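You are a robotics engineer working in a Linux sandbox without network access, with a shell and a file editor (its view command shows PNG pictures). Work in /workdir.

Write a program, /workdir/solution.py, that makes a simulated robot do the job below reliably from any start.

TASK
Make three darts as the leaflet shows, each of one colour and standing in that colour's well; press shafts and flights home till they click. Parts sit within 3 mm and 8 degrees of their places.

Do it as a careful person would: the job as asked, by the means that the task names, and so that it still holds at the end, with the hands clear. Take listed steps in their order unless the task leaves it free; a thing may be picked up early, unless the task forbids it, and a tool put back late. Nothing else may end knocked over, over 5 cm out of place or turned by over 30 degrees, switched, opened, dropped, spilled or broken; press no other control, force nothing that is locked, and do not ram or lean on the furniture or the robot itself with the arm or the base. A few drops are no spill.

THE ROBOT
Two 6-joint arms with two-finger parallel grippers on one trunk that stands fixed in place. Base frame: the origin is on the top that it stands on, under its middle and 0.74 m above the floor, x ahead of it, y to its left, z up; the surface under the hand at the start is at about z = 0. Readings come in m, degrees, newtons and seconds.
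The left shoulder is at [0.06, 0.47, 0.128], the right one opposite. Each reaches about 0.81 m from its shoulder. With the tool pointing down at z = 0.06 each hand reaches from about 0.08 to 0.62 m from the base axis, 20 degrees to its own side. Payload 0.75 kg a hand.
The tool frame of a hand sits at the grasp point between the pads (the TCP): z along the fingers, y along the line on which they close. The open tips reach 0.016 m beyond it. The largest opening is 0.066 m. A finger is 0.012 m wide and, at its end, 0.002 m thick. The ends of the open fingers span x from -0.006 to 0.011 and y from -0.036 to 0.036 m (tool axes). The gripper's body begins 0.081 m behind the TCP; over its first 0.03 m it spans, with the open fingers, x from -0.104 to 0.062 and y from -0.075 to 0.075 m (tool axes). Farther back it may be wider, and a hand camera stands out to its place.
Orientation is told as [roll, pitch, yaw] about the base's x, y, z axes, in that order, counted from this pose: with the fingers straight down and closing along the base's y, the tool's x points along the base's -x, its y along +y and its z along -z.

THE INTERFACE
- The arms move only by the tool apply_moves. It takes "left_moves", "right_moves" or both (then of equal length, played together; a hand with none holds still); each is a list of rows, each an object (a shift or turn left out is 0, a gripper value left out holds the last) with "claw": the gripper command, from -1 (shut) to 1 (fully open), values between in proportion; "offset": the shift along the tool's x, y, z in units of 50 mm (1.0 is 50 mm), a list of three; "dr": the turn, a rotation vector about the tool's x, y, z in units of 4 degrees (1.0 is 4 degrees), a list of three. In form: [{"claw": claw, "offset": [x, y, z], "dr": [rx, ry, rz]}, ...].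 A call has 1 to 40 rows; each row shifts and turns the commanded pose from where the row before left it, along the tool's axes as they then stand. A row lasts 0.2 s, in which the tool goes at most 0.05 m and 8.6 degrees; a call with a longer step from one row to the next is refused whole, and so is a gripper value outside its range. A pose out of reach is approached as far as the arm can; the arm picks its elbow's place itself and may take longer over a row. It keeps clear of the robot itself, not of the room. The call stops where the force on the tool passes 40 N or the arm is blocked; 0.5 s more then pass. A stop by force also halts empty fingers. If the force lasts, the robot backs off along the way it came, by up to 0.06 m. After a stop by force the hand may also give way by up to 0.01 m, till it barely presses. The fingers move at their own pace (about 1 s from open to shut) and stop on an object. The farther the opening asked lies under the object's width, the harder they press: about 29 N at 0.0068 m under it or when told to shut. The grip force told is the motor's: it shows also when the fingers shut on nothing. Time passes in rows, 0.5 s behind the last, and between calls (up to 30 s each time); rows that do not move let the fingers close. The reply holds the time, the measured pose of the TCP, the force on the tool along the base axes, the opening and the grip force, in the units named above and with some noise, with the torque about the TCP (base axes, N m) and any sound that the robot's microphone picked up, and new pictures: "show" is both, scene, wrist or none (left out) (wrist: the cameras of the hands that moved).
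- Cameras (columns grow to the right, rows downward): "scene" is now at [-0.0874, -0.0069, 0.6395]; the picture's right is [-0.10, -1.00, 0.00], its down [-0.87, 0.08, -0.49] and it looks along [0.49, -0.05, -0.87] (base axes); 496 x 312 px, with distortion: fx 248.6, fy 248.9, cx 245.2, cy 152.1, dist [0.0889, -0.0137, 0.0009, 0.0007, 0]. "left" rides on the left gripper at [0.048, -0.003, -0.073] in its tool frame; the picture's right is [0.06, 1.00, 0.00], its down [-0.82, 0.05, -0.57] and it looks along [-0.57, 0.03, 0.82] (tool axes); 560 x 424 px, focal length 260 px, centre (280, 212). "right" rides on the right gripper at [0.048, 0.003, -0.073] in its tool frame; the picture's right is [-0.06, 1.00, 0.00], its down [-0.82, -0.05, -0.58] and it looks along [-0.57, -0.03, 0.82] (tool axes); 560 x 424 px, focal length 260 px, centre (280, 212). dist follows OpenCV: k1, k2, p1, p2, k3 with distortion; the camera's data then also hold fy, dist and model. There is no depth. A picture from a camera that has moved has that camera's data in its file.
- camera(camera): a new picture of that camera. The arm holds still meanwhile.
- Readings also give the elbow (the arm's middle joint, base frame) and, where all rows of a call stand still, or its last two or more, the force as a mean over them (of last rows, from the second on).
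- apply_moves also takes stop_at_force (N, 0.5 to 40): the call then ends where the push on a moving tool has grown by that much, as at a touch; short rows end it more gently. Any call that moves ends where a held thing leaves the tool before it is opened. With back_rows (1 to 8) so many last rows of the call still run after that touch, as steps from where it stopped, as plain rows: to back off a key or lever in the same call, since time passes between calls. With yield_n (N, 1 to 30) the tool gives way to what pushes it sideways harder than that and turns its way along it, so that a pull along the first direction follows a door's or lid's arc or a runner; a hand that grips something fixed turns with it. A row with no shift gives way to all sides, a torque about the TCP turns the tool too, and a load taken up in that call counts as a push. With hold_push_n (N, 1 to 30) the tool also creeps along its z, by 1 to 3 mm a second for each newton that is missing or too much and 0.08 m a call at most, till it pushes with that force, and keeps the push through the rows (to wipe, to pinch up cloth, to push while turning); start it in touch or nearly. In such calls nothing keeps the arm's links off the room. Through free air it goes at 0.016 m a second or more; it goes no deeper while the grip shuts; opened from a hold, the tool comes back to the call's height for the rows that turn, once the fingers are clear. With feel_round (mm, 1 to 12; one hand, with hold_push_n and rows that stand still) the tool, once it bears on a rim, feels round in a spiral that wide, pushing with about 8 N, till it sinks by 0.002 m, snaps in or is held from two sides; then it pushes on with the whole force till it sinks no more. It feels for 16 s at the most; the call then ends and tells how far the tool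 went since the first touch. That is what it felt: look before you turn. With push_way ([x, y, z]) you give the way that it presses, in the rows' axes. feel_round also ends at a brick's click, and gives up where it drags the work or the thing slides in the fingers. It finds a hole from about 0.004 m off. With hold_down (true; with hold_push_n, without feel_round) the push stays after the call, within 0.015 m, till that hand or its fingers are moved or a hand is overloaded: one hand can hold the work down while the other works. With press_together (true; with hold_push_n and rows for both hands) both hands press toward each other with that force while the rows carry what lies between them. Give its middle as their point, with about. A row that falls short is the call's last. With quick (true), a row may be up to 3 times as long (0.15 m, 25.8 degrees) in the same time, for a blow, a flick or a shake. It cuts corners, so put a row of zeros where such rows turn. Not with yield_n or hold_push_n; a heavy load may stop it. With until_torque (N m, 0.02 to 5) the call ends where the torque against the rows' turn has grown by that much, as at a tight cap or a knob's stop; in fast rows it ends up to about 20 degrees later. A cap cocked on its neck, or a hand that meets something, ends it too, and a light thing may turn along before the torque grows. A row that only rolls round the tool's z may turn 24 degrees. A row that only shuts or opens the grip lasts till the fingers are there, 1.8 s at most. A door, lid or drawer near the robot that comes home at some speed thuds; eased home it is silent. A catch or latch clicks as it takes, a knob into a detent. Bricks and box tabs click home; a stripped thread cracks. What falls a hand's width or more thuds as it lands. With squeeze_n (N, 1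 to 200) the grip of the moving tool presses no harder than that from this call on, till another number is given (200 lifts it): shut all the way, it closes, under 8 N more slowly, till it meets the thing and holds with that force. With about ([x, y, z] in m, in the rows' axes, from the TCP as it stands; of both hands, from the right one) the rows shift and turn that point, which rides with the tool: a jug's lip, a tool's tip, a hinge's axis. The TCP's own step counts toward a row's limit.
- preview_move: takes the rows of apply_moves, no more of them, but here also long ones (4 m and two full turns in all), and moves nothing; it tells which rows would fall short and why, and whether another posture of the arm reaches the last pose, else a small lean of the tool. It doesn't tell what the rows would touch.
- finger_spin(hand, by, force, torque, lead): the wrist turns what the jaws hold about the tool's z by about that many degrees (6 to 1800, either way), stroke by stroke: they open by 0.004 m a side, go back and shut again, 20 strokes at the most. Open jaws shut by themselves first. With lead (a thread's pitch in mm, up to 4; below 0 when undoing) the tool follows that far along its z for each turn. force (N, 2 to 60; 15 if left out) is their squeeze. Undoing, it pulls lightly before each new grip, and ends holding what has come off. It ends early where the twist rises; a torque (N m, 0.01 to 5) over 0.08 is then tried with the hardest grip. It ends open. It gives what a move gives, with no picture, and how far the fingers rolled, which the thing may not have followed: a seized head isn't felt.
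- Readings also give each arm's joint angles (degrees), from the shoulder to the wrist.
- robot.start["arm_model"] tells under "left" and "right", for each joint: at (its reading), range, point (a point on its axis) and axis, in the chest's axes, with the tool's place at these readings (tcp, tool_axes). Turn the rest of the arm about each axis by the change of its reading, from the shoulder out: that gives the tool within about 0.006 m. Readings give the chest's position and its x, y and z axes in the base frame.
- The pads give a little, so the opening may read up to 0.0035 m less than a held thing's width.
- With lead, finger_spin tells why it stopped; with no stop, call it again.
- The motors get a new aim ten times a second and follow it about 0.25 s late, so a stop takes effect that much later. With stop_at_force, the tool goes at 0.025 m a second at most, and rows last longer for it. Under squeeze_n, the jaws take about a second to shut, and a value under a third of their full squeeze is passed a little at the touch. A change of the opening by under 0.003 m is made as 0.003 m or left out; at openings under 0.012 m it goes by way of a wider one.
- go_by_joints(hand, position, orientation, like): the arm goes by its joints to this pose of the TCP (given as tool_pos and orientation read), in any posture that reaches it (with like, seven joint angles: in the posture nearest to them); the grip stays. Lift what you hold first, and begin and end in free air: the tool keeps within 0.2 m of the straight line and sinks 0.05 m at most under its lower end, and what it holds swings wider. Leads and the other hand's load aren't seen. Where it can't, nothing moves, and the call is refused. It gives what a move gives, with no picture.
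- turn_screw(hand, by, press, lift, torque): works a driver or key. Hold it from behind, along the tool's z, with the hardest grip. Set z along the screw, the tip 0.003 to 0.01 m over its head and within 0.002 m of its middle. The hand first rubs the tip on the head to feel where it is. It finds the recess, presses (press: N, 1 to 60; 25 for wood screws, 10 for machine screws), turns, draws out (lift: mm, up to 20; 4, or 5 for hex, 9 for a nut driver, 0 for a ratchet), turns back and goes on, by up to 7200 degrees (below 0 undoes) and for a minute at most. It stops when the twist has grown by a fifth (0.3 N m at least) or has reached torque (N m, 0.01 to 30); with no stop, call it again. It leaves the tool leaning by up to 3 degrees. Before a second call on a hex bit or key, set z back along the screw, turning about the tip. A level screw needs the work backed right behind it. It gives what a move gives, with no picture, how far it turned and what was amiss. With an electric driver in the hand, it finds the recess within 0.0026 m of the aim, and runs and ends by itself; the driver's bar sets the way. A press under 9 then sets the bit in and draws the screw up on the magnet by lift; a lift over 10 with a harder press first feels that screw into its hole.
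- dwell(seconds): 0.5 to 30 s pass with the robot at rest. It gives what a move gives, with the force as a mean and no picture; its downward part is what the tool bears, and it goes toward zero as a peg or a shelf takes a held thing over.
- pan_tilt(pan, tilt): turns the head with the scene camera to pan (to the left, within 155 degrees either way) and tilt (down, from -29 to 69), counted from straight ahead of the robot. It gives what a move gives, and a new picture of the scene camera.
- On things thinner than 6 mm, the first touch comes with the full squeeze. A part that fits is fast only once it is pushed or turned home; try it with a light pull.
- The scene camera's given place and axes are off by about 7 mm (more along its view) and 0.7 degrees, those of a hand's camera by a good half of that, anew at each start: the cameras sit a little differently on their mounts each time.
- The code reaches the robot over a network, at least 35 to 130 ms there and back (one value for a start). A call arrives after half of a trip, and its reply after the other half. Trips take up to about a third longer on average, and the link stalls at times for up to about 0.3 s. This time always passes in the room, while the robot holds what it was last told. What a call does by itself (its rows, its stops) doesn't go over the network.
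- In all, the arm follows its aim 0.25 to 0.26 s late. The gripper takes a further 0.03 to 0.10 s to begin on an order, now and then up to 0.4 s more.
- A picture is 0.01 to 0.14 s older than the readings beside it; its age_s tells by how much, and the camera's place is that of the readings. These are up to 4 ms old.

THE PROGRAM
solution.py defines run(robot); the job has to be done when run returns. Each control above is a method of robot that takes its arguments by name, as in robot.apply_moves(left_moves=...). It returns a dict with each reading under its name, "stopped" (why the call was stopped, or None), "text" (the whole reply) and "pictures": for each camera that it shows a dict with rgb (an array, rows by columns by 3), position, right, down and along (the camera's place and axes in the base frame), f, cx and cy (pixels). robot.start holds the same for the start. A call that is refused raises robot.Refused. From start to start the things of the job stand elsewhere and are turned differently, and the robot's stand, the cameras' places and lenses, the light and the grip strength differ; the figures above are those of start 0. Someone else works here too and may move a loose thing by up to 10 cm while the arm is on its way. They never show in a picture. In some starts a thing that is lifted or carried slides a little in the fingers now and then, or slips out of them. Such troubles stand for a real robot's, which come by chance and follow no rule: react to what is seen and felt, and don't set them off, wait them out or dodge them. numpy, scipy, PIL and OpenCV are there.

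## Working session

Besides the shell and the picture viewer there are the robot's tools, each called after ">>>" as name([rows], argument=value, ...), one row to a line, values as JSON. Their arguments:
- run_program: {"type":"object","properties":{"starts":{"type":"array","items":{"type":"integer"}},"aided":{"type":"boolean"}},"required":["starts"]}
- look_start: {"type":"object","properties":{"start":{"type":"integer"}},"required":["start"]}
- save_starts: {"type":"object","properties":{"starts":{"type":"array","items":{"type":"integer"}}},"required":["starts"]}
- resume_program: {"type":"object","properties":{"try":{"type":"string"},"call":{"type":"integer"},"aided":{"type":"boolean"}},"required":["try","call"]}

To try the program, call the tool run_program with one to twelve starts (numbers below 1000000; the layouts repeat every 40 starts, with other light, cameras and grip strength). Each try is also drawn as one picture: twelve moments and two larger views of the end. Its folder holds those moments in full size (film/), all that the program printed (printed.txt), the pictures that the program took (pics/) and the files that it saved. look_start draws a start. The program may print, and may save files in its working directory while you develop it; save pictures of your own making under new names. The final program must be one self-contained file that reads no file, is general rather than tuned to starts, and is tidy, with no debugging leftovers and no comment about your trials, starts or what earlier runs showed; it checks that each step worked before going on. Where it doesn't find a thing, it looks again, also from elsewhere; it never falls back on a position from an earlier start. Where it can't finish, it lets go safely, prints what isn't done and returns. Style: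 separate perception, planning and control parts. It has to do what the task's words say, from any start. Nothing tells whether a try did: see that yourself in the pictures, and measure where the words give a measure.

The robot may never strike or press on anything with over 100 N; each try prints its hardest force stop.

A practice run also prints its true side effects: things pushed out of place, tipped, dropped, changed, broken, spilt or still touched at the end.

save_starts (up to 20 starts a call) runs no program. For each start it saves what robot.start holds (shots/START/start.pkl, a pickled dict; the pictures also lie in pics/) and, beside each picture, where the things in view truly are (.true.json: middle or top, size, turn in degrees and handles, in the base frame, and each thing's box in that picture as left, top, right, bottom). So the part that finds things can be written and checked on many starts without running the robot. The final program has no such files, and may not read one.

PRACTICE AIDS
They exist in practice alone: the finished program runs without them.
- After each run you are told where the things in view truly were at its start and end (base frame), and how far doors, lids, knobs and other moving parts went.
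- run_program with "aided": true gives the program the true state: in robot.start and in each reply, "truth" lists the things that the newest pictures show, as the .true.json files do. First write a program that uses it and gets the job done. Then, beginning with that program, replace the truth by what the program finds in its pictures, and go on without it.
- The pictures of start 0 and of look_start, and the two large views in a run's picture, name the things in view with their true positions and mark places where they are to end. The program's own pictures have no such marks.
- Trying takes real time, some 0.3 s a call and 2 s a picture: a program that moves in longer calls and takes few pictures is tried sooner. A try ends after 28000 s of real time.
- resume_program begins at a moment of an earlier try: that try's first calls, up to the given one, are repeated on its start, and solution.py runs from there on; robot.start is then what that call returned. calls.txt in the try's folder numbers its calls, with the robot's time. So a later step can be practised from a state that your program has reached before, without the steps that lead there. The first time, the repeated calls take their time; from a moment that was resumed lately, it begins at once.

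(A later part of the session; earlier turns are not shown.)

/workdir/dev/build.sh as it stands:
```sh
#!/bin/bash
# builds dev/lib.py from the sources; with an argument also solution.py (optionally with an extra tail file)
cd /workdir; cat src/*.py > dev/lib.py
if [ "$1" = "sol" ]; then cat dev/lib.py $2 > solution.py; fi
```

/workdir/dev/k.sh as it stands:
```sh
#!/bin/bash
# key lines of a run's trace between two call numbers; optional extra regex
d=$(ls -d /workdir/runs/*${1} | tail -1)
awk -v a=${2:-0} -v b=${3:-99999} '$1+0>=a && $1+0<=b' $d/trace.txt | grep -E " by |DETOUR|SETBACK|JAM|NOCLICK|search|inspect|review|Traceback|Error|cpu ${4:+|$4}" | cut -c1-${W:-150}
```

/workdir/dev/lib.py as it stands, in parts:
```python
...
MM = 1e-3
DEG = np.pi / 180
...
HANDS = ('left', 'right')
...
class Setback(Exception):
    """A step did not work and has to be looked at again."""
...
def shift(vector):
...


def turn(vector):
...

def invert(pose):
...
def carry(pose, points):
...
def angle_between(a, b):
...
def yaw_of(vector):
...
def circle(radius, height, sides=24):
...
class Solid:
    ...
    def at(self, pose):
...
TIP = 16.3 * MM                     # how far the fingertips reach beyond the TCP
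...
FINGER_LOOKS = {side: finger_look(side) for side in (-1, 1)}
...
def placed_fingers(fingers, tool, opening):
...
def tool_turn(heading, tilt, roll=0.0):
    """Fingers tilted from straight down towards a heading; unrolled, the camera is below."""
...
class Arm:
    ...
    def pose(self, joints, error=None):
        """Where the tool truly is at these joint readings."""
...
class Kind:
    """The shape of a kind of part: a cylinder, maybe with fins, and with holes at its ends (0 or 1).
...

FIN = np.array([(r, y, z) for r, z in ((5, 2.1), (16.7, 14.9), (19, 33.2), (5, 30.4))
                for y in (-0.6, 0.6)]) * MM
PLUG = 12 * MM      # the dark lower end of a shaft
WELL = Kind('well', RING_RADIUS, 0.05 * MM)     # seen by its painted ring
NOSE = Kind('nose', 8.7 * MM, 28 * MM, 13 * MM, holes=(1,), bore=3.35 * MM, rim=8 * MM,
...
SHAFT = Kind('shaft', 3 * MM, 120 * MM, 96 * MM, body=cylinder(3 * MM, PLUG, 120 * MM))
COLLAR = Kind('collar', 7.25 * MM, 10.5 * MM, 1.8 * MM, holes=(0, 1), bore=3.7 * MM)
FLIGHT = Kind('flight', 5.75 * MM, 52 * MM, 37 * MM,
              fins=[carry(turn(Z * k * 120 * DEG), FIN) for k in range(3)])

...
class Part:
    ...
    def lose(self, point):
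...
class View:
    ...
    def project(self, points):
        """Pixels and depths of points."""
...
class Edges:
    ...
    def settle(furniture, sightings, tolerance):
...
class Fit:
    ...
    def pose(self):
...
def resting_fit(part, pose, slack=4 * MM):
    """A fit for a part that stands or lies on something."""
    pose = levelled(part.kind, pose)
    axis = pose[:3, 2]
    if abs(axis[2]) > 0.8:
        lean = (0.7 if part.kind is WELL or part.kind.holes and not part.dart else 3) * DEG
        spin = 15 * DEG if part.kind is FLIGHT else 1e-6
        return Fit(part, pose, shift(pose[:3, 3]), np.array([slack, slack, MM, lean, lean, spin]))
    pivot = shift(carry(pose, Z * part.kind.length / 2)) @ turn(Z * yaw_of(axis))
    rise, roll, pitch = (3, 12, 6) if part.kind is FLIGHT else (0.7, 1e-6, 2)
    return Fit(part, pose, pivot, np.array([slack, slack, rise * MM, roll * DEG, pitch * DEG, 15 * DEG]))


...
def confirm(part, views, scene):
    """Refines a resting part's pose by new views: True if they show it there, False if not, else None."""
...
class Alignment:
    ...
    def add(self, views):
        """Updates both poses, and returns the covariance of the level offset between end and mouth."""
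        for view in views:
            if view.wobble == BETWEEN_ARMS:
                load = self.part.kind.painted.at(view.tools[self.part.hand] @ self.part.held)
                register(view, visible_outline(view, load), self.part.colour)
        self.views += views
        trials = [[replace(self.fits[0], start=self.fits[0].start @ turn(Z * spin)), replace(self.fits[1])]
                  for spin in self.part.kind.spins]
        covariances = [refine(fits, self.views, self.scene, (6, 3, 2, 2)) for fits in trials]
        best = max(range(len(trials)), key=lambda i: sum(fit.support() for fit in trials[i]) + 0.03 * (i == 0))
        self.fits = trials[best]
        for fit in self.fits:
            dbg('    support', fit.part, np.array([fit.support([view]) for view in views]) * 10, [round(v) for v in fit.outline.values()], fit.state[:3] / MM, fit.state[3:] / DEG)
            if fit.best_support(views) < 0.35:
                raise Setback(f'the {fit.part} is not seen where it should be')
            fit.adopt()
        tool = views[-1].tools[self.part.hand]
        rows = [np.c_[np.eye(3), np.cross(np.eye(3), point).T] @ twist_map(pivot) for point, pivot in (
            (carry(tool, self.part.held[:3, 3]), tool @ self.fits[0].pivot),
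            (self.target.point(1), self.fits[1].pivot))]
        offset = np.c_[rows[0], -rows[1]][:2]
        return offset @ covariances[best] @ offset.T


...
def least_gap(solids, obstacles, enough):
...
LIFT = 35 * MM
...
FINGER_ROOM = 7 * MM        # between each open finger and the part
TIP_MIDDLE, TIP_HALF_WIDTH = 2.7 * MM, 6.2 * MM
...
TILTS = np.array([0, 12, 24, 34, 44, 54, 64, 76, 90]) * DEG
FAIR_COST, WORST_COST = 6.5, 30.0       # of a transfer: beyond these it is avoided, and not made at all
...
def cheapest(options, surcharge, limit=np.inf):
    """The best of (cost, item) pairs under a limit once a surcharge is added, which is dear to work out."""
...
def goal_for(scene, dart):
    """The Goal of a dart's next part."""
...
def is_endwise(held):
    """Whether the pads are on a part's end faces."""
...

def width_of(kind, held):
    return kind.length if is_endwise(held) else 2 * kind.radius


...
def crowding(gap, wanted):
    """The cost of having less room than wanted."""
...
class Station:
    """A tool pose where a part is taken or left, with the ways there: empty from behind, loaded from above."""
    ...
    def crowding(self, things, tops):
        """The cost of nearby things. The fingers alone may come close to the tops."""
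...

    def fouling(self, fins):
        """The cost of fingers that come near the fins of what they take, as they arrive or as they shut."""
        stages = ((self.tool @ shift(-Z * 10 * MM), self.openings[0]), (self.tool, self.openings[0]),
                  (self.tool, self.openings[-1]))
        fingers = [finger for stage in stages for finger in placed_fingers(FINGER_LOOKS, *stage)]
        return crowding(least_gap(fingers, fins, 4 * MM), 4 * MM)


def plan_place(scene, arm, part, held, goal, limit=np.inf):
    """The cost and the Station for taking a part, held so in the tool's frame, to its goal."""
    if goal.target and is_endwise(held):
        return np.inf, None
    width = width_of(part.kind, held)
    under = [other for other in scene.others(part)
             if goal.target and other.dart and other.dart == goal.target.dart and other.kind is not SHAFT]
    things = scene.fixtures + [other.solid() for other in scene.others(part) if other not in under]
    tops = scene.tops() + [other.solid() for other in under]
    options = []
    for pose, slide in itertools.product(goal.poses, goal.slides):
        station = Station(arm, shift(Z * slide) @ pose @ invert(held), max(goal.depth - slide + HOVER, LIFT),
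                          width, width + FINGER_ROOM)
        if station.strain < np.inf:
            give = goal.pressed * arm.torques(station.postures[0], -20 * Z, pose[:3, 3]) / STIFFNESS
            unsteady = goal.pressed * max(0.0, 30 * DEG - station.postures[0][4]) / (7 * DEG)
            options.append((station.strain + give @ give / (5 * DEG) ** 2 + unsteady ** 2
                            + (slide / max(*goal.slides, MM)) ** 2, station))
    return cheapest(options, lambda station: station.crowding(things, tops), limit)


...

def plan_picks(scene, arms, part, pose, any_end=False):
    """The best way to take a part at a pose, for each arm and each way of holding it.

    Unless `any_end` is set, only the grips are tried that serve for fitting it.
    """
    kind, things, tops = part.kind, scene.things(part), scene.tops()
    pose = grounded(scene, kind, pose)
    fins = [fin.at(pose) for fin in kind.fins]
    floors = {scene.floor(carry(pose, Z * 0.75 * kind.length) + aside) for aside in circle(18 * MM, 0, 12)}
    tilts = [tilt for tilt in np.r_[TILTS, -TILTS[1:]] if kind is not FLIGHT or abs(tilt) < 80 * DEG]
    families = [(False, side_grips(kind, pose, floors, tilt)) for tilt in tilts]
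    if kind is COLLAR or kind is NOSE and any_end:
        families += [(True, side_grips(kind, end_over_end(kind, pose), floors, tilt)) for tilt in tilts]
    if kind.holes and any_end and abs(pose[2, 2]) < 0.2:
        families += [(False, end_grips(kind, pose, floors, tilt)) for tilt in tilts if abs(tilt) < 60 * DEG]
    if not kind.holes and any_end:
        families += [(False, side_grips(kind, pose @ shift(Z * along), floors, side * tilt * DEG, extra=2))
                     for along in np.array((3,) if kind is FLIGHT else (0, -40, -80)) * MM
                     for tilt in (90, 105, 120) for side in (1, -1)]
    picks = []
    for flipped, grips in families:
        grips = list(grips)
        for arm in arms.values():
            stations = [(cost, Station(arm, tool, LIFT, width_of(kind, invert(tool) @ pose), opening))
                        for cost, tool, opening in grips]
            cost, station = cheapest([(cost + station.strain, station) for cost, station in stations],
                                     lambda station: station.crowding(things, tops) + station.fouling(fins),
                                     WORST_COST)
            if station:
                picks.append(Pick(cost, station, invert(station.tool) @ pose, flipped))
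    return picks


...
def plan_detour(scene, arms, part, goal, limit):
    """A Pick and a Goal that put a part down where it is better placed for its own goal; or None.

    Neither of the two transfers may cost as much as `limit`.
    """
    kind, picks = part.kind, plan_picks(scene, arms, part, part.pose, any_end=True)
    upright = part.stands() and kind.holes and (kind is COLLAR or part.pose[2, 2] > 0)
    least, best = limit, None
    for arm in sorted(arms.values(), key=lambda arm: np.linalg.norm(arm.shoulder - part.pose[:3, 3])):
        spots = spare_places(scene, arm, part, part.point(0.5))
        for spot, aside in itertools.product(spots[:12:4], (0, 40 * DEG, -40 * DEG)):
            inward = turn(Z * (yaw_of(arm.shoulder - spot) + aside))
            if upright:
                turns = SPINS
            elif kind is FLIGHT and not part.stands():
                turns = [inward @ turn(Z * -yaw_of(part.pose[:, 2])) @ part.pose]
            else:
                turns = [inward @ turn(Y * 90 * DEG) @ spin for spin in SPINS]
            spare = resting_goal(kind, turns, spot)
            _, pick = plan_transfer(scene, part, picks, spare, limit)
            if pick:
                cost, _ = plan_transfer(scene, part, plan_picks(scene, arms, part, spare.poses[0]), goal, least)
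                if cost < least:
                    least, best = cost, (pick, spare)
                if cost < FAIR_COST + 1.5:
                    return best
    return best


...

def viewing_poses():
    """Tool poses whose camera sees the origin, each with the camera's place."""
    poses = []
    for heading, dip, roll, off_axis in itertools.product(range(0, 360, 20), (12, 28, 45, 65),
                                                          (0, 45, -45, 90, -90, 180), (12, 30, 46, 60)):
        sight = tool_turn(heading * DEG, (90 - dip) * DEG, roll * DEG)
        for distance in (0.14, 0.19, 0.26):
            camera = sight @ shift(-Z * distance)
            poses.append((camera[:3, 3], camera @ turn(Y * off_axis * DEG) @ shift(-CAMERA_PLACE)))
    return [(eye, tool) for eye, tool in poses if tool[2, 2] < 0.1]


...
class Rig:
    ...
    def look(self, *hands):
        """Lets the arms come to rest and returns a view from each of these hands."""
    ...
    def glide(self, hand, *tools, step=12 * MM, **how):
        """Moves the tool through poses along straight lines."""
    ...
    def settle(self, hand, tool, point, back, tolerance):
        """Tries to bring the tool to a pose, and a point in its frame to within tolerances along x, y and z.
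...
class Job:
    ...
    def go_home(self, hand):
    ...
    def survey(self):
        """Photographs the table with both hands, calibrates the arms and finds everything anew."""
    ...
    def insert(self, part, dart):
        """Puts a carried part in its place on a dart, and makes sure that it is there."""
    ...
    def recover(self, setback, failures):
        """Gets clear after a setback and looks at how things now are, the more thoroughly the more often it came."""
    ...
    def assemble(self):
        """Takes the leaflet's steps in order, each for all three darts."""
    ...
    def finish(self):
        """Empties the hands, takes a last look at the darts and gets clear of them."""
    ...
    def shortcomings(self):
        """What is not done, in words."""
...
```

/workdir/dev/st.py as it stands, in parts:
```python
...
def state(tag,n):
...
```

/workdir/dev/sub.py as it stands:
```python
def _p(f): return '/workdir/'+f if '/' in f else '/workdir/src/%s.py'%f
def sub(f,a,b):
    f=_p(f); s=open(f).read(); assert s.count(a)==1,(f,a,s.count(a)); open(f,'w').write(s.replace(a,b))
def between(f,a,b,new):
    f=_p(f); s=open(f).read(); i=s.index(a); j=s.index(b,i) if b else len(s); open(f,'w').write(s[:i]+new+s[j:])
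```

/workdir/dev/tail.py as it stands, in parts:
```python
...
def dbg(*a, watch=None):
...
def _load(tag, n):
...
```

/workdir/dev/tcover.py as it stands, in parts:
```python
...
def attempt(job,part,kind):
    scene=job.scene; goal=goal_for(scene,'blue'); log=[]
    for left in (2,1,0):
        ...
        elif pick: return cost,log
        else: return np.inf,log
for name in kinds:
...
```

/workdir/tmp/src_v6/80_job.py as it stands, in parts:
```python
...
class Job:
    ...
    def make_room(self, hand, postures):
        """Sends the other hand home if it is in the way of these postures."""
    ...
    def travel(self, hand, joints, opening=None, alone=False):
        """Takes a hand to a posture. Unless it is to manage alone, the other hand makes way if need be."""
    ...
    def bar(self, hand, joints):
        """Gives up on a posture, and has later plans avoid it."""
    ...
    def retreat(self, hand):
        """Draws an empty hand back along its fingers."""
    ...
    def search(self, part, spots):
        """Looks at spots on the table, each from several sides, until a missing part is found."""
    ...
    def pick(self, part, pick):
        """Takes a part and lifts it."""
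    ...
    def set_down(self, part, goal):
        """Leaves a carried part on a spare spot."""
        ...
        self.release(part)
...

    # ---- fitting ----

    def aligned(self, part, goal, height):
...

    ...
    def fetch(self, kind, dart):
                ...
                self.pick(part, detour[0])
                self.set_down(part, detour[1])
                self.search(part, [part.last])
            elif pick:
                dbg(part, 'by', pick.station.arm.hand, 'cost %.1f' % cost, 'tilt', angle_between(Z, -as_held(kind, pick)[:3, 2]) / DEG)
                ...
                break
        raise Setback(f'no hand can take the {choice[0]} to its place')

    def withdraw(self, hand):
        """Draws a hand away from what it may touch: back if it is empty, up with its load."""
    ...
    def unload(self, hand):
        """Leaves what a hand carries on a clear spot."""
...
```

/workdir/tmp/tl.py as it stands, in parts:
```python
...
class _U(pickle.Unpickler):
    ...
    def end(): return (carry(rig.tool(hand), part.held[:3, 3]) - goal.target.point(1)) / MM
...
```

View /workdir/tmp/a.png

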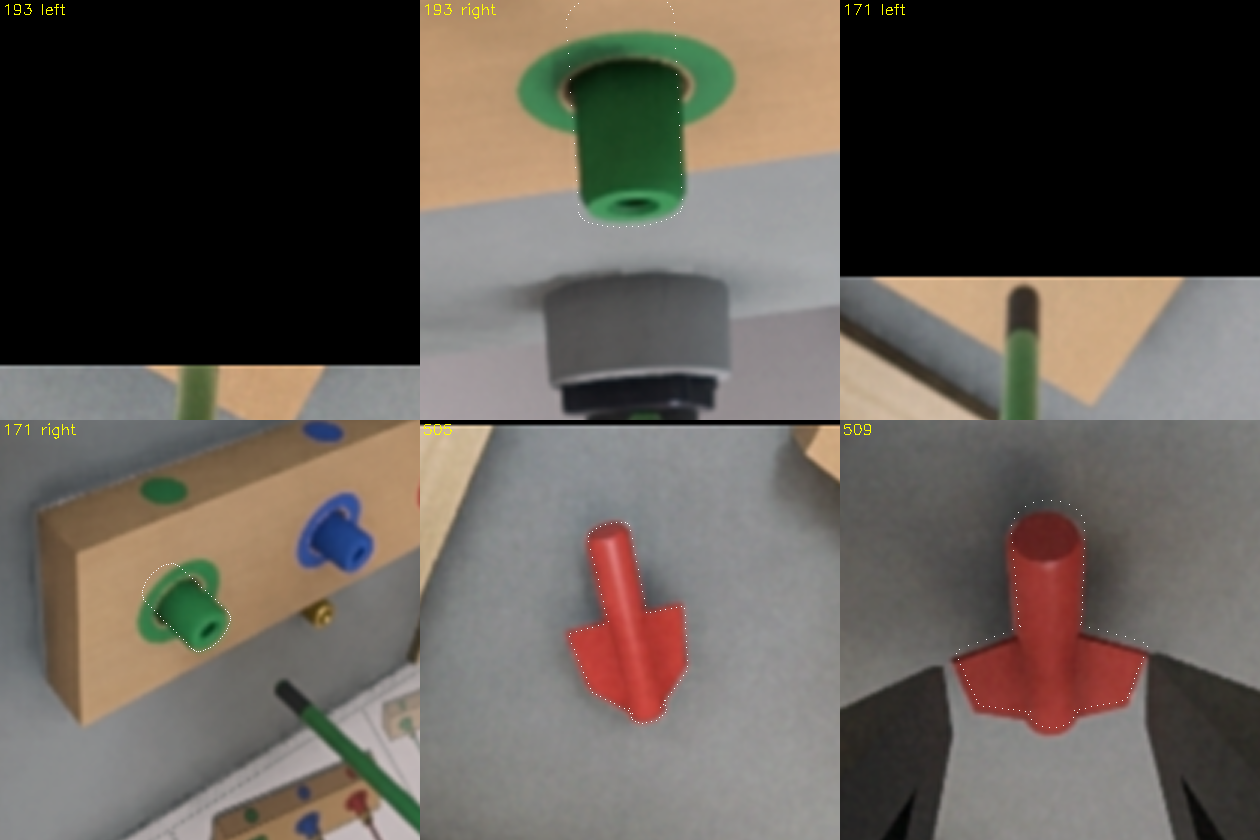

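```bash
cd /workdir && cat src/40_pictures.py; cat dev/mkline.py dev/tline.py
```

```text
# =============================================================================
# Perception: pictures and edges
# =============================================================================

BETWEEN_ARMS = 1.5 * MM     # how far the two calibrated arms may disagree


def above(value, limit, width):
    """A soft test that goes from 0 to 1 as the value passes the limit."""
    return np.clip(0.5 + (value - limit) / width, 0, 1)


def colour_gains(images):
    """The gains that turn the table in a camera's pictures a middling grey."""
    pixels = np.array(images)[:, ::3, ::3].reshape(-1, 3).astype(np.float32)
    red, green, blue = np.log(pixels + 6).T
    greyish = (pixels.max(1) > 90) & (np.abs(red - green + 0.09) < 0.12) & (np.abs(blue - green) < 0.15)
    return 150 / np.median(pixels[greyish], axis=0) if greyish.any() else np.ones(3)


def likeness(colour, rgb):
    """How much each pixel looks like a named material or a sampled colour, from 0 to 1."""
    logs = np.log(rgb.astype(np.float32) + 6)
    red, green, blue = np.moveaxis(logs, -1, 0)
    if not isinstance(colour, str):
        return above(0.25, np.abs(logs - np.log(colour + 6)).max(-1), 0.35)
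    if colour == 'red':
        return above(red - green, 0.55, 0.25) * above(blue - green, -0.32, 0.1)
    if colour == 'green':
        return above(green - red, 0.2, 0.25) * above(green - blue, 0.13, 0.12)
    if colour == 'blue':
        return above(blue - red, 0.35, 0.25) * above(blue - green, 0.17, 0.12)
    if colour == 'brass':
        return above(2 * green - blue - red, 0.23, 0.2) * above(0.24, np.abs(red - green - 0.2), 0.08)
    if colour == 'wood':
        return above(red - blue, 0.17, 0.12) * above(green - red, -0.5, 0.1)
    return above(-green, -np.log(95), 0.4)      # dark


class View:
    """A hand camera's picture, with the state of both arms when it was taken."""

    def __init__(self, reply, hand, arms, gains):
        picture = reply['pictures'][hand]
        self.hand = hand
        self.image = cv2.GaussianBlur(np.ascontiguousarray(picture['rgb']), (0, 0), 0.7)
        self.balance(gains)
        self.size = np.array(self.image.shape[1::-1])
        self.focal = picture['f']
        self.middle = np.array([picture['cx'], picture['cy']]) - 0.5
        self.wobble = 0.45 * MM     # how far what it shows may be shifted
        self.joints = {h: arms[h].read_joints(reply) for h in HANDS}
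        self.openings = {h: reply[h + '_opening'] for h in HANDS}
        self.place(arms)

    def balance(self, gains):
        self.image = np.clip(self.image * gains + 0.5, 0, 255).astype(np.uint8)

    def place(self, arms):
        """Works out where the camera and the hands were, by the arms' calibration."""
        self.pose = arms[self.hand].camera_pose(self.joints[self.hand])
        self.eye = self.pose[:3, 3]
        self.tools = {h: arms[h].pose(self.joints[h]) for h in HANDS}
        other = partner(self.hand)
        # What it may see of the robot: its own two fingers, the other two, and the rest of the other arm.
        self.hands = (placed_fingers(FINGERS, self.tools[self.hand], self.openings[self.hand])
                      + placed_fingers(FINGER_LOOKS, self.tools[other], self.openings[other])
                      + arms[other].solids(self.joints[other], self.openings[other])[2:])

    def project(self, points):
        """Pixels and depths of points."""
        local = (points - self.eye) @ self.pose[:3, :3]
        depth = np.maximum(local[..., 2], 1e-4)
        return self.middle + self.focal * local[..., :2] / depth[..., None], depth

    def frames(self, pixels, border=3):
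        return ((pixels > border) & (pixels < self.size - 1 - border)).all(-1)

    def at_height(self, pixel, height):
        """The point at some height that a pixel looks at."""
        ray = self.pose[:3, :3] @ np.r_[(pixel - self.middle) / self.focal, 1]
        return self.eye + ray * (height - self.eye[2]) / min(ray[2], -1e-3)

    def sample(self, pixels):
        """Colours at a two-dimensional array of pixels."""
        return cv2.remap(self.image, pixels.astype(np.float32), None, cv2.INTER_LINEAR,
                         borderMode=cv2.BORDER_REPLICATE)

    def mask(self, colour, level=0.5):
        return (likeness(colour, self.image) > level) & (self.image.max(2) > 30)

    def blobs(self, colour, least=12, level=0.5):
        """The patches of one colour, each as an array of pixels."""
        mask = self.mask(colour, level)
        _, labels, stats, _ = cv2.connectedComponentsWithStats(mask.astype(np.uint8))
        return [np.argwhere(labels[y:y + h, x:x + w] == i)[:, ::-1] + (x, y)
                for i, (x, y, w, h, area) in enumerate(stats) if i and area >= least]

    def motion_rows(self, points, normals):
        """How many pixels the points move along picture normals for a twist about the origin."""
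        pixels, depth = self.project(points)
        slant = -((pixels - self.middle) * normals).sum(1) / self.focal
        gradient = np.c_[normals, slant] @ self.pose[:3, :3].T * (self.focal / depth)[:, None]
        return np.c_[gradient, np.cross(points, gradient)]


@dataclass
class Edges:
    """The outline of a model in one view, set against the edges found there."""
    normals: np.ndarray         # in the picture, away from the coloured side
    rows: np.ndarray            # see View.motion_rows
    weights: np.ndarray
    offsets: np.ndarray         # pixels from the outline to the edge
    found: np.ndarray
    swelling: np.ndarray = 0.0  # pixels that the outline moves for each metre that the model is thicker
    hollow: bool = False        # whether it is the edge of a hole


def visible_outline(view, solid, hiders=(), alike=(), floor=-1.0):
    """Points of a solid's outline above `floor` that should show as edges, with normals and weights.

    `hiders` matter where they stand in front, things of like colour also behind.
    """
    points, outward, along = solid.contour(view.eye)
    pixels, depth = view.project(points)
    kept = view.frames(pixels) & (depth > 0.03) & (points[:, 2] > floor)
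    beside = points + outward * (2 * depth / view.focal)[:, None]
    tests = [(other, points, 0.3 * MM, 1.0) for other in (*view.hands[:4], *hiders) if other is not solid]
    tests += [(other, points, 2 * MM, 1.0) for other in view.hands[4:]]
    tests += [(other, beside, 0.0, 9.0) for other in (solid, *alike)]
    for other, targets, margin, upto in tests:
        if kept.any():
            kept[kept] = ~other.blocks(view.eye, targets[kept], margin, upto)
    spans = np.linalg.norm(view.project(points[kept] + along[kept])[0] - pixels[kept], axis=1)
    return points[kept], unit(outward[kept] @ view.pose[:3, :2]), np.minimum(spans / 3, 1)


def edge_offsets(view, pixels, normals, colour, reach):
    """Searches along each normal for the place where a colour ends."""
    steps = np.arange(-reach - 4, reach + 4.1, 0.5)
    rgb = view.sample(pixels[:, None] + normals[:, None] * steps[:, None]).astype(np.float32)
    looks = likeness(colour, rgb)[None]
    if str(colour) == 'brass':      # glare makes it as pale as wood
        looks = np.r_[looks, 0.7 * likeness('wood', rgb)[None]]
    inner = np.arange(8, len(steps) - 8)
    contrast = sum(looks[..., inner - k] - looks[..., inner + k] for k in (2, 3, 4, 5)).max(0) / 4
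    sharpness = (looks[..., inner - 1] - looks[..., inner + 1]).max(0)
    best = np.argmax(contrast + 0.05 * sharpness - 0.1 * np.abs(steps[inner]) / reach, axis=1)
    line = np.arange(len(best))
    change = rgb[line, inner[best] + 4] - rgb[line, inner[best] - 4]
    slope = np.maximum(np.einsum('nsc,nc->ns', np.gradient(rgb, axis=1), change), 0)
    offsets = steps[inner[best]]
    for _ in range(4):
        weights = slope ** 2 * np.exp(-0.3 * (steps - offsets[:, None]) ** 2) + 1e-9
        offsets = weights @ steps / weights.sum(1)
    return offsets, contrast[line, best] > 0.45


def find_edges(view, solid, colour, reach, hollow=False, **hidden):
    """Edges near a solid's outline, or None if it is out of sight. A hollow has the colour outside."""
    points, normals, weights = visible_outline(view, solid, **hidden)
    if weights.sum() < 1:
        return None
    normals = -normals if hollow else normals
    pixels, depth = view.project(points)
    return Edges(normals, view.motion_rows(points, normals), weights,
                 *edge_offsets(view, pixels, normals, colour, reach), view.focal / depth, hollow)


def robust_step(rows, offsets, weights, state, spread, tolerance):
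    """The change of a state that best explains measured offsets, and its covariance.

    Beforehand the state is expected at zero within `spread`. Offsets that stay
    unexplained by more than `tolerance` count less and less.
    """
    scaled, step = rows * spread, np.zeros(len(state))
    for widening in (4, 2, 1.4, 1, 1, 1):
        misses = (offsets - scaled @ step) / (tolerance * widening)
        trust = weights / tolerance ** 2 / (1 + misses ** 2)
        information = scaled.T @ (scaled * trust[:, None]) + np.eye(len(state))
        step = np.linalg.solve(information, scaled.T @ (offsets * trust) - state / spread)
    return step * spread, np.linalg.inv(information) * np.outer(spread, spread)


def register(view, outline, colour):
    """Shifts a view so that it shows a coloured outline where that is believed to be, if it shows enough of it.

    Returns how far the view may still be off there.
    """
    points, normals, weights = outline
    if weights.sum() < 12:
        return np.inf
    pixels, depth = view.project(points)
    scale = view.focal / depth.mean()

    def match(slide):
        offsets, found = edge_offsets(view, pixels + slide * scale, normals, colour, 2)
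        return (weights @ (found & (np.abs(offsets) < 1.5)) + 10) * (1 - np.linalg.norm(slide) / (40 * MM))

    slide = max(box(range(-6, 7), range(-6, 7), (0,))[:, :2], key=match) * scale
    offsets, found = edge_offsets(view, pixels + slide, normals, colour, 2)
    step, covariance = robust_step(normals, offsets, weights * found, np.zeros(2), np.full(2, 2 * MM * scale), 0.5)
    matched = weights @ (found & (np.abs(offsets - normals @ step) < 1))
    dbg('    register', colour, (slide + step) / scale / MM, matched, matched / weights.sum())
    if matched < max(0.45 * weights.sum(), 10):
        return np.inf
    view.middle = view.middle + slide + step
    return np.sqrt(np.trace(covariance)) / scale


def register_by_fingers(view, load, subject):
    """Brings a view into line with the other hand's fingertips, for measuring at a point near them."""
    fingers, tip = view.hands[2:4], carry(view.tools[partner(view.hand)], Z * TIP)
    outline = [np.concatenate(items) for items in
               zip(*(visible_outline(view, finger, [load], fingers) for finger in fingers))]
    near = np.linalg.norm(outline[0] - tip, axis=1) < 35 * MM
    left = register(view, [items[near] for items in outline], 'dark')
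    view.wobble = min(left + 0.2 * MM + 0.012 * np.linalg.norm(subject - tip), BETWEEN_ARMS)


"""Stores the logged line-ups with a fresh calibration."""
from st import *
from recal import recal
import re,os,io
class P(pickle.Pickler):
    def persistent_id(s,o):
        if isinstance(o,type) and getattr(lib,o.__name__,None) is o: return o.__name__
        if isinstance(o,Kind): return o.name.upper()
os.makedirs('/workdir/tmp/line',exist_ok=True)
for tag in sys.argv[1:]:
    rig,scene,_,log=recal(tag); L=open(rundir(tag)+'/trace.txt').read().split('\n')
    calls=[]
    for l in L:
        w=l.split()
        if len(w)<3 or not w[0].isdigit(): continue
        if ' by ' in l or 'DETOUR' in l: reach=[]; picked=None
        if ' reach ' in l: reach.append(int(w[0]))
        if ' grip ' in l: picked=reach; fresh=True
        if 'held first' in l: calls=[]
        if 'line up' in l: calls.append(int(w[0])); old=l
        if w[2]=='saved' and calls and calls[-1]==int(w[0]):
            s=state(tag,calls[-1])
            if len(s)<4: continue
            job,part,goal,_=s; sc=job.scene; T=scene.stand@invert(sc.stand); sc.stand=scene.stand
            for p in sc.parts:
                p.views=[]
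                if p.dart: p.pose=T@p.pose
            tg=goal.target; tg.views=[]
            if tg.kind is WELL: tg=sc.well(tg.colour)
            B=[(n,[View(log[n-1][2],h,rig.arms,rig.gains[h]) for h in (part.hand,partner(part.hand))],log[n-1][2].get('truth')) for n in calls]
            V=[View(log[n-1][2],part.hand,rig.arms,rig.gains[part.hand]) for n in picked]
            sc0=state(tag,picked[0])[0].scene; tool=V[-1].tools[part.hand]
            c=[p for p in sc0.parts if p.kind is part.kind and p.colour==part.colour and p.pose is not None and np.linalg.norm(p.point(0.5)-carry(tool@part.held,Z*p.kind.length/2))<0.02]
            if c:
                fit=resting_fit(c[0],c[0].pose); refine([fit],V[:1],sc0); refine([fit],V,sc0)
                h=invert(tool)@levelled(part.kind,fit.pose())
                if h[:3,2]@part.held[:3,2]<0: h=end_over_end(part.kind,h)
                if fit.support()>0.5 and fresh and part.kind is not FLIGHT: part.held=squared(part.kind,h)
            fresh=False
            rel=re.search(r'REL \[(.*?)\]',old)
            P(open('/workdir/tmp/line/%s_%04d_%s.pkl'%(tag,calls[-1],part.kind.name),'wb')).dump((part,tg,sc,B,rel and np.array(rel[1].split(),float)))
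            calls=[]
from st import *
import os
if 'SET' in os.environ: exec(os.environ['SET'],lib.__dict__)
def err(p,pose,truth):
    c=carry(pose,Z*p.kind.length/2)
    if p.kind is WELL: T=[carry(flat_pose(*t['centre'][:2],(t['yaw']+90)*DEG),WELL_PLACES[p.colour]+Z*STAND_TOP) for t in truth if t['name']=='dart stand']
    else: T=[np.array(t['centre']) for t in truth if p.kind.name in t['name'] and p.colour in t['name']]
    return min((c-t for t in T),key=np.linalg.norm)/MM if T else np.full(3,np.nan)
def test(f):
    part,tg,sc,B,old=U(open(f,'rb')).load()
    test.last=part,tg,B
    part.held=squared(part.kind,part.held)
    reg=lambda v: register_by_fingers(v,part.kind.painted.at(v.tools[part.hand]@part.held),(v.tools[part.hand]@part.held)[:3,3])
    reg(B[0][1][1])
    if not measure_held(part,B[0][1],sc): return None,old
    al=Alignment(part,tg,sc)
    for n,views,truth in B:
        if n!=B[0][0]: reg(views[1])
        try: cov=al.add(views)
        except Setback: return None,old
    v=views[1]; test.shifts.append(v.wobble<BETWEEN_ARMS)
    return np.r_[err(part,views[0].tools[part.hand]@part.held,truth)-err(tg,tg.pose,truth),al.fits[0].support(views),al.fits[1].support(views),np.sqrt(np.linalg.eigvalsh(cov))[1]/MM],old
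test.shifts=[]
if __name__=='__main__':
  np.set_printoptions(precision=2)
  for kind in sys.argv[1].split(','):
    E=[];O=[];bad=[]
    for f in sorted(glob.glob('/workdir/tmp/line/*%s.pkl'%kind)):
        e,old=test(f); tag=f.split('start')[-1][:7]
        if e is None: bad.append(tag+'!'); continue
        if old is None or np.isnan(e).any(): continue
        E.append(e);O.append(old)
        if kind!='flight' and (np.hypot(*e[:2])>1.8 or abs(e[2])>2.5): bad.append('%s(%.1f,%.1f,%.1f)'%(tag,*e[:3]))
    E,O=np.array(E),np.array(O)
    print(kind,len(E),'old rms',np.sqrt((O**2).mean(0)),'new rms',np.sqrt((E[:,:3]**2).mean(0)),'mean',E.mean(0),'reg %.2f'%np.mean(test.shifts),*bad); test.shifts.clear()
```

```bash
cd /workdir && cat > tmp/e.py <<'E'
from sub import *
# --- target trial
sub('40_pictures',"""        self.middle = np.array([picture['cx'], picture['cy']]) - 0.5
""","""        self.middle = self.true_middle = np.array([picture['cx'], picture['cy']]) - 0.5
""")
sub('40_pictures','''    def frames(self, pixels, border=3):''','''    def drift(self, point):
        """The shift that keeps a point on its pixel, now that the view has been registered."""
        return self.pose[:3, :2] @ (self.true_middle - self.middle) * self.project(point)[1] / self.focal

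    def frames(self, pixels, border=3):''')
between('50_parts','''        self.views += views
        trials = ''','''        covariances = [refine''','''        drifts = [0 * Z] if self.views else [0 * Z, views[-1].drift(self.target.point(1))]
        self.views += views
        load, host = self.fits
        trials = [[replace(load, start=load.start @ turn(Z * spin)),
                   replace(host, start=shift(drift) @ host.start, pivot=shift(drift) @ host.pivot)]
                  for drift in drifts for spin in self.part.kind.spins]
''')
sub('50_parts',"(3, 12, 6) if part.kind is FLIGHT","(2, 12, 4) if part.kind is FLIGHT")
# --- fin grips
sub('30_things',"""FIN = np.array([(r, y, z) for r, z in ((5, 2.1), (16.7, 14.9), (19, 33.2), (5, 30.4))
                for y in (-0.6, 0.6)]) * MM
""","""FIN = np.array([(r, y, z) for r, z in ((5, 2.1), (16.7, 14.9), (19, 33.2), (5, 30.4))
                for y in (-0.6, 0.6)]) * MM
FIN_TURNS = [turn(Z * angle * DEG) for angle in (0, 120, 240)]
""")
sub('30_things',"""FLIGHT = Kind('flight', 5.75 * MM, 52 * MM, 37 * MM,
              fins=[carry(turn(Z * k * 120 * DEG), FIN) for k in range(3)])""","""FLIGHT = Kind('flight', 5.75 * MM, 52 * MM, 37 * MM, fins=[carry(turned, FIN) for turned in FIN_TURNS])""")
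sub('65_grips','''def width_of(kind, held):
    return kind.length if is_endwise(held) else 2 * kind.radius
''','''def is_by_fin(kind, held):
    """Whether the pads are on a fin."""
    return bool(kind.fins) and carry(invert(held), (TIP_MIDDLE, 0, TIP))[2] < FIN[:, 2].max() - 4 * MM


def width_of(kind, held):
    return np.ptp(FIN[:, 1]) if is_by_fin(kind, held) else kind.length if is_endwise(held) else 2 * kind.radius
''')
sub('65_grips',"    if goal.target and is_endwise(held):","    if goal.target and (is_endwise(held) or is_by_fin(part.kind, held)):")
sub('65_grips','''def plan_picks(scene''','''def fin_grips(pose, tilt):
    """The same for taking a lying flight by the fin that stands up, the fingers leaning so from square."""
    place = (FLIGHT.radius + 2 * MM + TIP_HALF_WIDTH * abs(np.sin(tilt)), 0, 23 * MM)
    for turned, roll in itertools.product(FIN_TURNS, (0, np.pi)):
        if (pose @ turned)[2, 0] > 0.85:
            grip = shift(place) @ tool_turn(0, tilt - 90 * DEG, roll) @ shift((-TIP_MIDDLE, 0, -TIP))
            yield 3 + 3 * abs(tilt), pose @ turned @ grip, 2 * FINGER_ROOM


def plan_picks(scene''')
sub('65_grips','''    picks = []
    for flipped, grips in families:''','''    if kind is FLIGHT and any_end:
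        families += [(False, fin_grips(pose, tilt)) for tilt in tilts if abs(tilt) < 30 * DEG]
    picks = []
    for flipped, grips in families:''')
sub('65_grips','''    def fouling(self, fins):
        """The cost of fingers that come near the fins of what they take, as they arrive or as they shut."""
        stages = ((self.tool @ shift(-Z * 10 * MM), self.openings[0]), (self.tool, self.openings[0]),
                  (self.tool, self.openings[-1]))
        fingers = [finger for stage in stages for finger in placed_fingers(FINGER_LOOKS, *stage)]
        return crowding(least_gap(fingers, fins, 4 * MM), 4 * MM)
''','''    def fouling(self, kind, pose):
        """The cost of fingers that come near a part's fins as they arrive or shut, unless they are to take one."""
        if not kind.fins or is_by_fin(kind, invert(self.tool) @ pose):
            return 0.0
        stages = ((self.tool @ shift(-Z * 10 * MM), self.openings[0]), (self.tool, self.openings[0]),
                  (self.tool, self.openings[-1]))
        fingers = [finger for stage in stages for finger in placed_fingers(FINGER_LOOKS, *stage)]
        return crowding(least_gap(fingers, [fin.at(pose) for fin in kind.fins], 4 * MM), 4 * MM)
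''')
sub('65_grips','''    fins = [fin.at(pose) for fin in kind.fins]
''','')
sub('65_grips',"station.fouling(fins),","station.fouling(kind, pose),")
sub('65_grips',"if cost < FAIR_COST + 1.5:","if cost < FAIR_COST - 1:")
# --- nudge
sub('65_grips','''def viewing_poses():''','''def plan_shove(scene, arms, part):
    """The Stations between which shut fingertips push a hemmed-in part to a roomier place; or None."""
    solid, things, tops = part.solid(), scene.things(part), scene.tops()
    floor = scene.floor(solid.centre)
    walls = things + [top for top in tops if top.points[:, 2].max() > floor + MM]
    options = []
    for way, length in itertools.product(circle(1, 0, 16), (20 * MM, 40 * MM, 60 * MM)):
        gaps = [least_gap([solid.at(shift(way * gone))], walls, 40 * MM) for gone in np.arange(0, length + MM, 5 * MM)]
        if min(gaps) < min(gaps[0], 4 * MM) - MM or gaps[-1] < gaps[0] + 5 * MM:
            continue
        ahead = solid.points[np.abs((solid.points - solid.centre) @ np.cross(Z, way)) < 12 * MM]
        rear = np.r_[solid.centre[:2], floor + 4 * MM] + way * ((ahead - solid.centre) @ way).min()
        for arm, aside, tilt, back in itertools.product(arms.values(), np.arange(0, 360, 45) * DEG, TILTS[:5:2],
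                                                        (9 * MM, 15 * MM)):
            tool = shift(rear - way * back) @ tool_turn(yaw_of(way) + aside, tilt) @ shift((-TIP_MIDDLE, 0, -TIP))
            ends = [Station(arm, shift(way * gone) @ tool, LIFT, 0, 0) for gone in (0, back - 4 * MM + length)]
            options.append((ends[0].strain + ends[1].strain + crowding(gaps[-1], 40 * MM) + 20 * (length + back)
                            + tilt, ends))
    return cheapest(options, lambda ends: ends[0].crowding(things, tops + [solid]) + ends[1].crowding(things, tops),
                    WORST_COST)[1]


def viewing_poses():''')
sub('80_job','''    # ---- fitting ----
''','''    def shove(self, part, start, end):
        """Pushes a part along with the shut fingertips, from one Station to another."""
        rig, hand, point = self.rig, start.arm.hand, part.point(0.5)
        self.make_room(hand, start.postures + end.postures)
        self.travel(hand, start.postures[1], 0)
        seen = confirm(part, rig.look(hand), self.scene)
        if seen is False or np.linalg.norm(part.point(0.5) - point) > 4 * MM:
            part.lose(point)
            raise Setback(f'the {part} is not where it was')
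        if not rig.settle(hand, start.tool, Z * TIP, -start.tool[:3, 2] * 8 * MM, 1.5 * MM):
            self.bar(hand, start.postures[0])
        part.lose(point + (end.tool - start.tool)[:3, 3])
        rig.glide(hand, end.tool, step=4 * MM)
        self.retreat(hand)

    def free(self, part):
        """Gets a part that cannot be fitted from where it is to any other place: lifted if possible, or pushed."""
        if picks := plan_picks(self.scene, self.arms, part, part.pose, any_end=True):
            self.pick(part, min(picks, key=lambda pick: pick.cost))
            self.unload(part.hand)
        elif stations := plan_shove(self.scene, self.arms, part):
            self.shove(part, *stations)
        else:
            raise Setback(f'no hand can get at the {part}')

    # ---- fitting ----
''')
sub('80_job','''                self.set_down(part, detour[1])
                self.search(part, [part.last])
            elif pick:''','''                self.set_down(part, detour[1])
            elif pick:''')
sub('80_job','''            else:
                break
        raise Setback(f'no hand can take''','''            elif detours_left:
                dbg(part, 'FREE by ')
                self.free(part)
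            self.search(part, [part.point(0.5) if part.last is None else part.last])
        raise Setback(f'no hand can take''')
E
dev/py tmp/e.py && dev/build.sh && sed -n '/def fetch/,/def withdraw/p' src/80_job.py
```

```text
    def fetch(self, kind, dart):
        """Picks up a dart's next part, by way of a spare spot if it lies awkwardly, and returns it."""
        scene, goal = self.scene, goal_for(self.scene, dart)
        choice = [part for part in scene.parts
                  if part.kind is kind and not part.dart and part.colour in (dart, 'brass')]
        for detours_left in (2, 1, 0):
            for part in choice:
                if part.pose is not None and not part.stands() and kind is not FLIGHT and not part.inspected:
                    self.inspect(part)
            plans = [(*plan_transfer(scene, part, plan_picks(scene, self.arms, part, part.pose), goal), part)
                     for part in choice if part.pose is not None]
            if not plans:
                raise Setback(f'the {choice[0]} is not found')
            cost, pick, part = min(plans, key=lambda plan: plan[0])
            detour = (detours_left and cost > FAIR_COST
                      and plan_detour(scene, self.arms, part, goal, min(cost - 1.5, WORST_COST)))
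            if detour:
                dbg(part, 'DETOUR', cost, detour[0].cost, is_endwise(detour[0].held))
                self.pick(part, detour[0])
                self.set_down(part, detour[1])
            elif pick:
                dbg(part, 'by', pick.station.arm.hand, 'cost %.1f' % cost, 'tilt', angle_between(Z, -as_held(kind, pick)[:3, 2]) / DEG)
                self.pick(part, pick)
                return part
            elif detours_left:
                dbg(part, 'FREE by ')
                self.free(part)
            self.search(part, [part.point(0.5) if part.last is None else part.last])
        raise Setback(f'no hand can take the {choice[0]} to its place')

    def withdraw(self, hand):
```

```bash
cd /workdir && cat > tmp/e.py <<'E'
from sub import *
sub('80_job','''                self.free(part)
            self.search(part, [part.point(0.5) if part.last is None else part.last])
''','''                self.dislodge(part)
            else:
                break
            self.search(part, [part.last])
''')
sub('80_job',"def free(self, part):","def dislodge(self, part):")
sub('dev/tcover.py',"        else: return np.inf,log","""        else:
            t=time.time(); picks=plan_picks(scene,job.arms,part,part.pose,any_end=True)
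            sh=plan_shove(scene,job.arms,part)
            return np.inf,log+['F99','picks %d'%len(picks),sh and ('shove',sh[0].arm.hand,(sh[1].tool-sh[0].tool)[:3,3]/MM,sh[0].tool[:3,2]),'%.0fs'%(time.time()-t)]""")
E
dev/py tmp/e.py && dev/build.sh && cat > tmp/f.py <<'E'
import sys; sys.path.insert(0,'/workdir/dev')
from st import *
tag='034_start28'; job=state(tag,464)[0]; scene=job.scene
part=[p for p in scene.parts if p.kind is FLIGHT and p.colour=='red'][0]
print([(p.station.arm.hand[0],round(p.cost,1),round(angle_between(Z,-p.held[:3,2])/DEG),width_of(FLIGHT,p.held)) for p in plan_picks(scene,job.arms,part,part.pose,True)])
t=time.time(); d=plan_detour(scene,job.arms,part,goal_for(scene,'red'),30); print(d[0].cost,d[1].poses[0][:3,3]/MM,time.time()-t)
t=time.time(); sh=plan_shove(scene,job.arms,part); print(sh and (sh[0].arm.hand,sh[0].tool[:3,3]/MM,(sh[1].tool-sh[0].tool)[:3,3]/MM,sh[0].tool[:3,2]),time.time()-t)
E
dev/py tmp/f.py; cd dev; (timeout 500 ./py tcover.py flight 120 1 near > ../tmp/c1.txt &  timeout 500 ./py tcover.py nose,collar 90 2 near > ../tmp/c2.txt; wait); cat ../tmp/c1.txt ../tmp/c2.txt
```

```text
[('r', np.float64(4.3), 90, np.float64(0.0012)), ('r', np.float64(3.6), 102, np.float64(0.0012)), ('r', np.float64(4.3), 114, np.float64(0.0012))]
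3.643381169623563 [ 336.7 -219.1   17.6] 1.061220645904541
None 0.1987297534942627
flight at [ 140. -357.    0.] axis [ 0.  -1.   0.1] cost inf ['F99', 'picks 0', None, '0s'] 1s near: stand 200 things 6
flight at [210.5 -82.6   0. ] axis [ 0.7 -0.7  0.1] cost inf ['F99', 'picks 0', ('shove', 'right', array([-24.9,  60.1,   0. ]), array([ 0.2,  0.4, -0.9])), '6s'] 7s near: stand 6 things 39
flight at [ 206.9 -462.9    0. ] axis [-1.   0.3  0.1] cost inf ['F99', 'picks 0', None, '1s'] 2s near: stand 200 things 11
flight at [ 198.7 -460.4    0. ] axis [-0.9 -0.4  0.1] cost inf ['F99', 'picks 0', None, '1s'] 1s near: stand 200 things 4
flight fail 4 of 120 (+207 far) 171s
nose at [196.7  70.    0. ] axis [ 0.  0. -1.] cost inf ['F99', 'picks 10', ('shove', 'left', array([-19.5, -47.1,   0. ]), array([ 0.2, -0.4, -0.9])), '4s'] 7s near: stand 17 things 148
nose fail 1 of 90 (+140 far) 124s
collar at [ 182.9 -374.8    8.5] axis [0. 0. 1.] cost inf ['F99', 'picks 0', None, '1s'] 2s near: stand 200 things 6
collar at [ 397.4 -138.6    0. ] axis [-0.9 -0.5  0. ] cost inf ['F99', 'picks 0', ('shove', 'right', array([ 0., 71.,  0.]), array([ 0.,  0., -1.])), '2s'] 3s near: stand 60 things 11
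collar fail 2 of 90 (+214 far) 150s
```

```bash
cd /workdir && cat > tmp/x.py <<'E'
def _run(robot):
    job = _load('034_start28', 464)[0]
    job.assemble(); job.finish()
    print(list(job.shortcomings()))
E
cat dev/lib.py dev/tail.py tmp/x.py > solution.py; sed -n 1,5p dev/build.sh
```

```text
#!/bin/bash
# builds dev/lib.py from the sources; with an argument also solution.py (optionally with an extra tail file)
cd /workdir; cat src/*.py > dev/lib.py
if [ "$1" = "sol" ]; then cat dev/lib.py $2 > solution.py; fi
```

>>> resume_program(try="034_start28", call=464, aided=true)

```text
start 28: the program ran to its end; ended at 779 s after 65 calls; force stops 0; side effects: none; picture: runs/035_start28/film.png
truly, at the start (base frame, m): dart stand middle [0.276, -0.019, 0.016], turned -92.0 degrees; red dart nose middle [0.419, 0.436, 0.014], turned 22.0 degrees; brass collar middle [0.17, -0.006, 0.006], turned -112.0 degrees; blue dart nose middle [0.22, 0.325, 0.023], turned 38.0 degrees; brass collar middle [0.328, -0.444, 0.006], turned -57.0 degrees; green dart nose middle [0.437, 0.098, 0.014], turned 97.0 degrees; brass collar middle [0.173, -0.192, 0.015], turned -156.0 degrees; red dart shaft middle [0.38, 0.173, 0.071], turned -90.0 degrees; red dart flight middle [0.292, -0.163, 0.007], turned -120.0 degrees; blue dart shaft middle [0.38, 0.303, 0.071], turned -90.0 degrees; blue dart flight middle [0.426, -0.155, 0.007], turned -112.0 degrees; green dart shaft middle [0.38, 0.238, 0.071], turned -90.0 degrees; green dart flight middle [0.382, -0.05, 0.014], turned -149.0 degrees; shaft board middle [0.32, 0.238, 0.017], turned -90.0 degrees; dart leaflet middle [0.566, -0.028, 0.133], turned -90.0 degrees; flight board middle [0.32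, -0.293, 0.011], turned -90.0 degrees
truly, at the end (base frame, m): dart stand middle [0.276, -0.019, 0.016], turned -92.0 degrees; red dart nose middle [0.279, 0.056, 0.036], turned 172.0 degrees; brass collar middle [0.279, 0.056, 0.056], turned -66.0 degrees; blue dart nose middle [0.275, -0.019, 0.036], turned 99.0 degrees; brass collar middle [0.272, -0.094, 0.056], turned 17.0 degrees; green dart nose middle [0.272, -0.094, 0.036], turned -53.0 degrees; brass collar middle [0.275, -0.018, 0.056], turned 42.0 degrees; red dart shaft middle [0.279, 0.056, 0.096], turned -14.0 degrees; red dart flight middle [0.276, 0.06, 0.166], turned -150.0 degrees; blue dart shaft middle [0.275, -0.019, 0.096], turned -16.0 degrees; blue dart flight middle [0.28, -0.019, 0.166], turned 89.0 degrees; green dart shaft middle [0.272, -0.094, 0.096], turned -30.0 degrees; green dart flight middle [0.273, -0.089, 0.166], turned 174.0 degrees; flight board middle [0.32, -0.292, 0.011], turned -90.0 degrees; shaft board middle [0.319, 0.238, 0.017], turned -90.0 degrees; dart leaflet middle [0.566, -0.028, 0.133], turned -90.0 degrees
[]
```

```bash
cd /workdir && W=150 dev/k.sh 035_start28 0 999 "grip|reach" ; cat > tmp/x.py <<'E'
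def _run(robot):
    job = Job(robot); job.survey()
    for part in list(job.scene.parts):
        if part.kind is SHAFT or part.pose is None: continue
        st = plan_shove(job.scene, job.arms, part)
        if not st: continue
        p0 = part.point(0.5); up = part.pose[2, 2]
        try:
            job.shove(part, *st); job.search(part, [part.last])
            print(part, '%.1f' % up, 'plan', (st[1].tool - st[0].tool)[:2, 3] / MM, 'got', part.pose is not None and ((part.point(0.5) - p0) / MM, round(part.pose[2, 2], 1)))
        except Setback as s:
            print(part, s); job.recover(s, 1)
    for h in HANDS: job.go_home(h)
E
cat dev/lib.py dev/tail.py tmp/x.py > solution.py
```

```text
   0   0.0 red flight DETOUR inf 3.64 False
   5 691.6   reach True moved 1.7 turned 3.2 [-4.2 -2.2 44.7]
   9 697.2   reach True moved 0.3 turned 0.3 [ 0.5 -0.2 -0.4] | err [0.6 1.2 1.6] t87
  10 698.3   grip 0.30 24.20 purchase 0.00
  21 710.0   search red flight [ 336.1 -219.1   33.5] 1 [ 310.7 -221.4   17.3] None
  21 710.0 red flight by right cost 2.2 tilt 44.00
  25 718.1   reach True moved 2.2 turned 3.4 [-2.3  1.4 48.4]
  29 723.8   reach True moved 0.5 turned 0.3 [0.3 1.2 0.5] | err [0.1 1.8 0.3] t87
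  30 724.8   grip 10.60 23.60 purchase 13.25
cpu 9 s, clock 779
```

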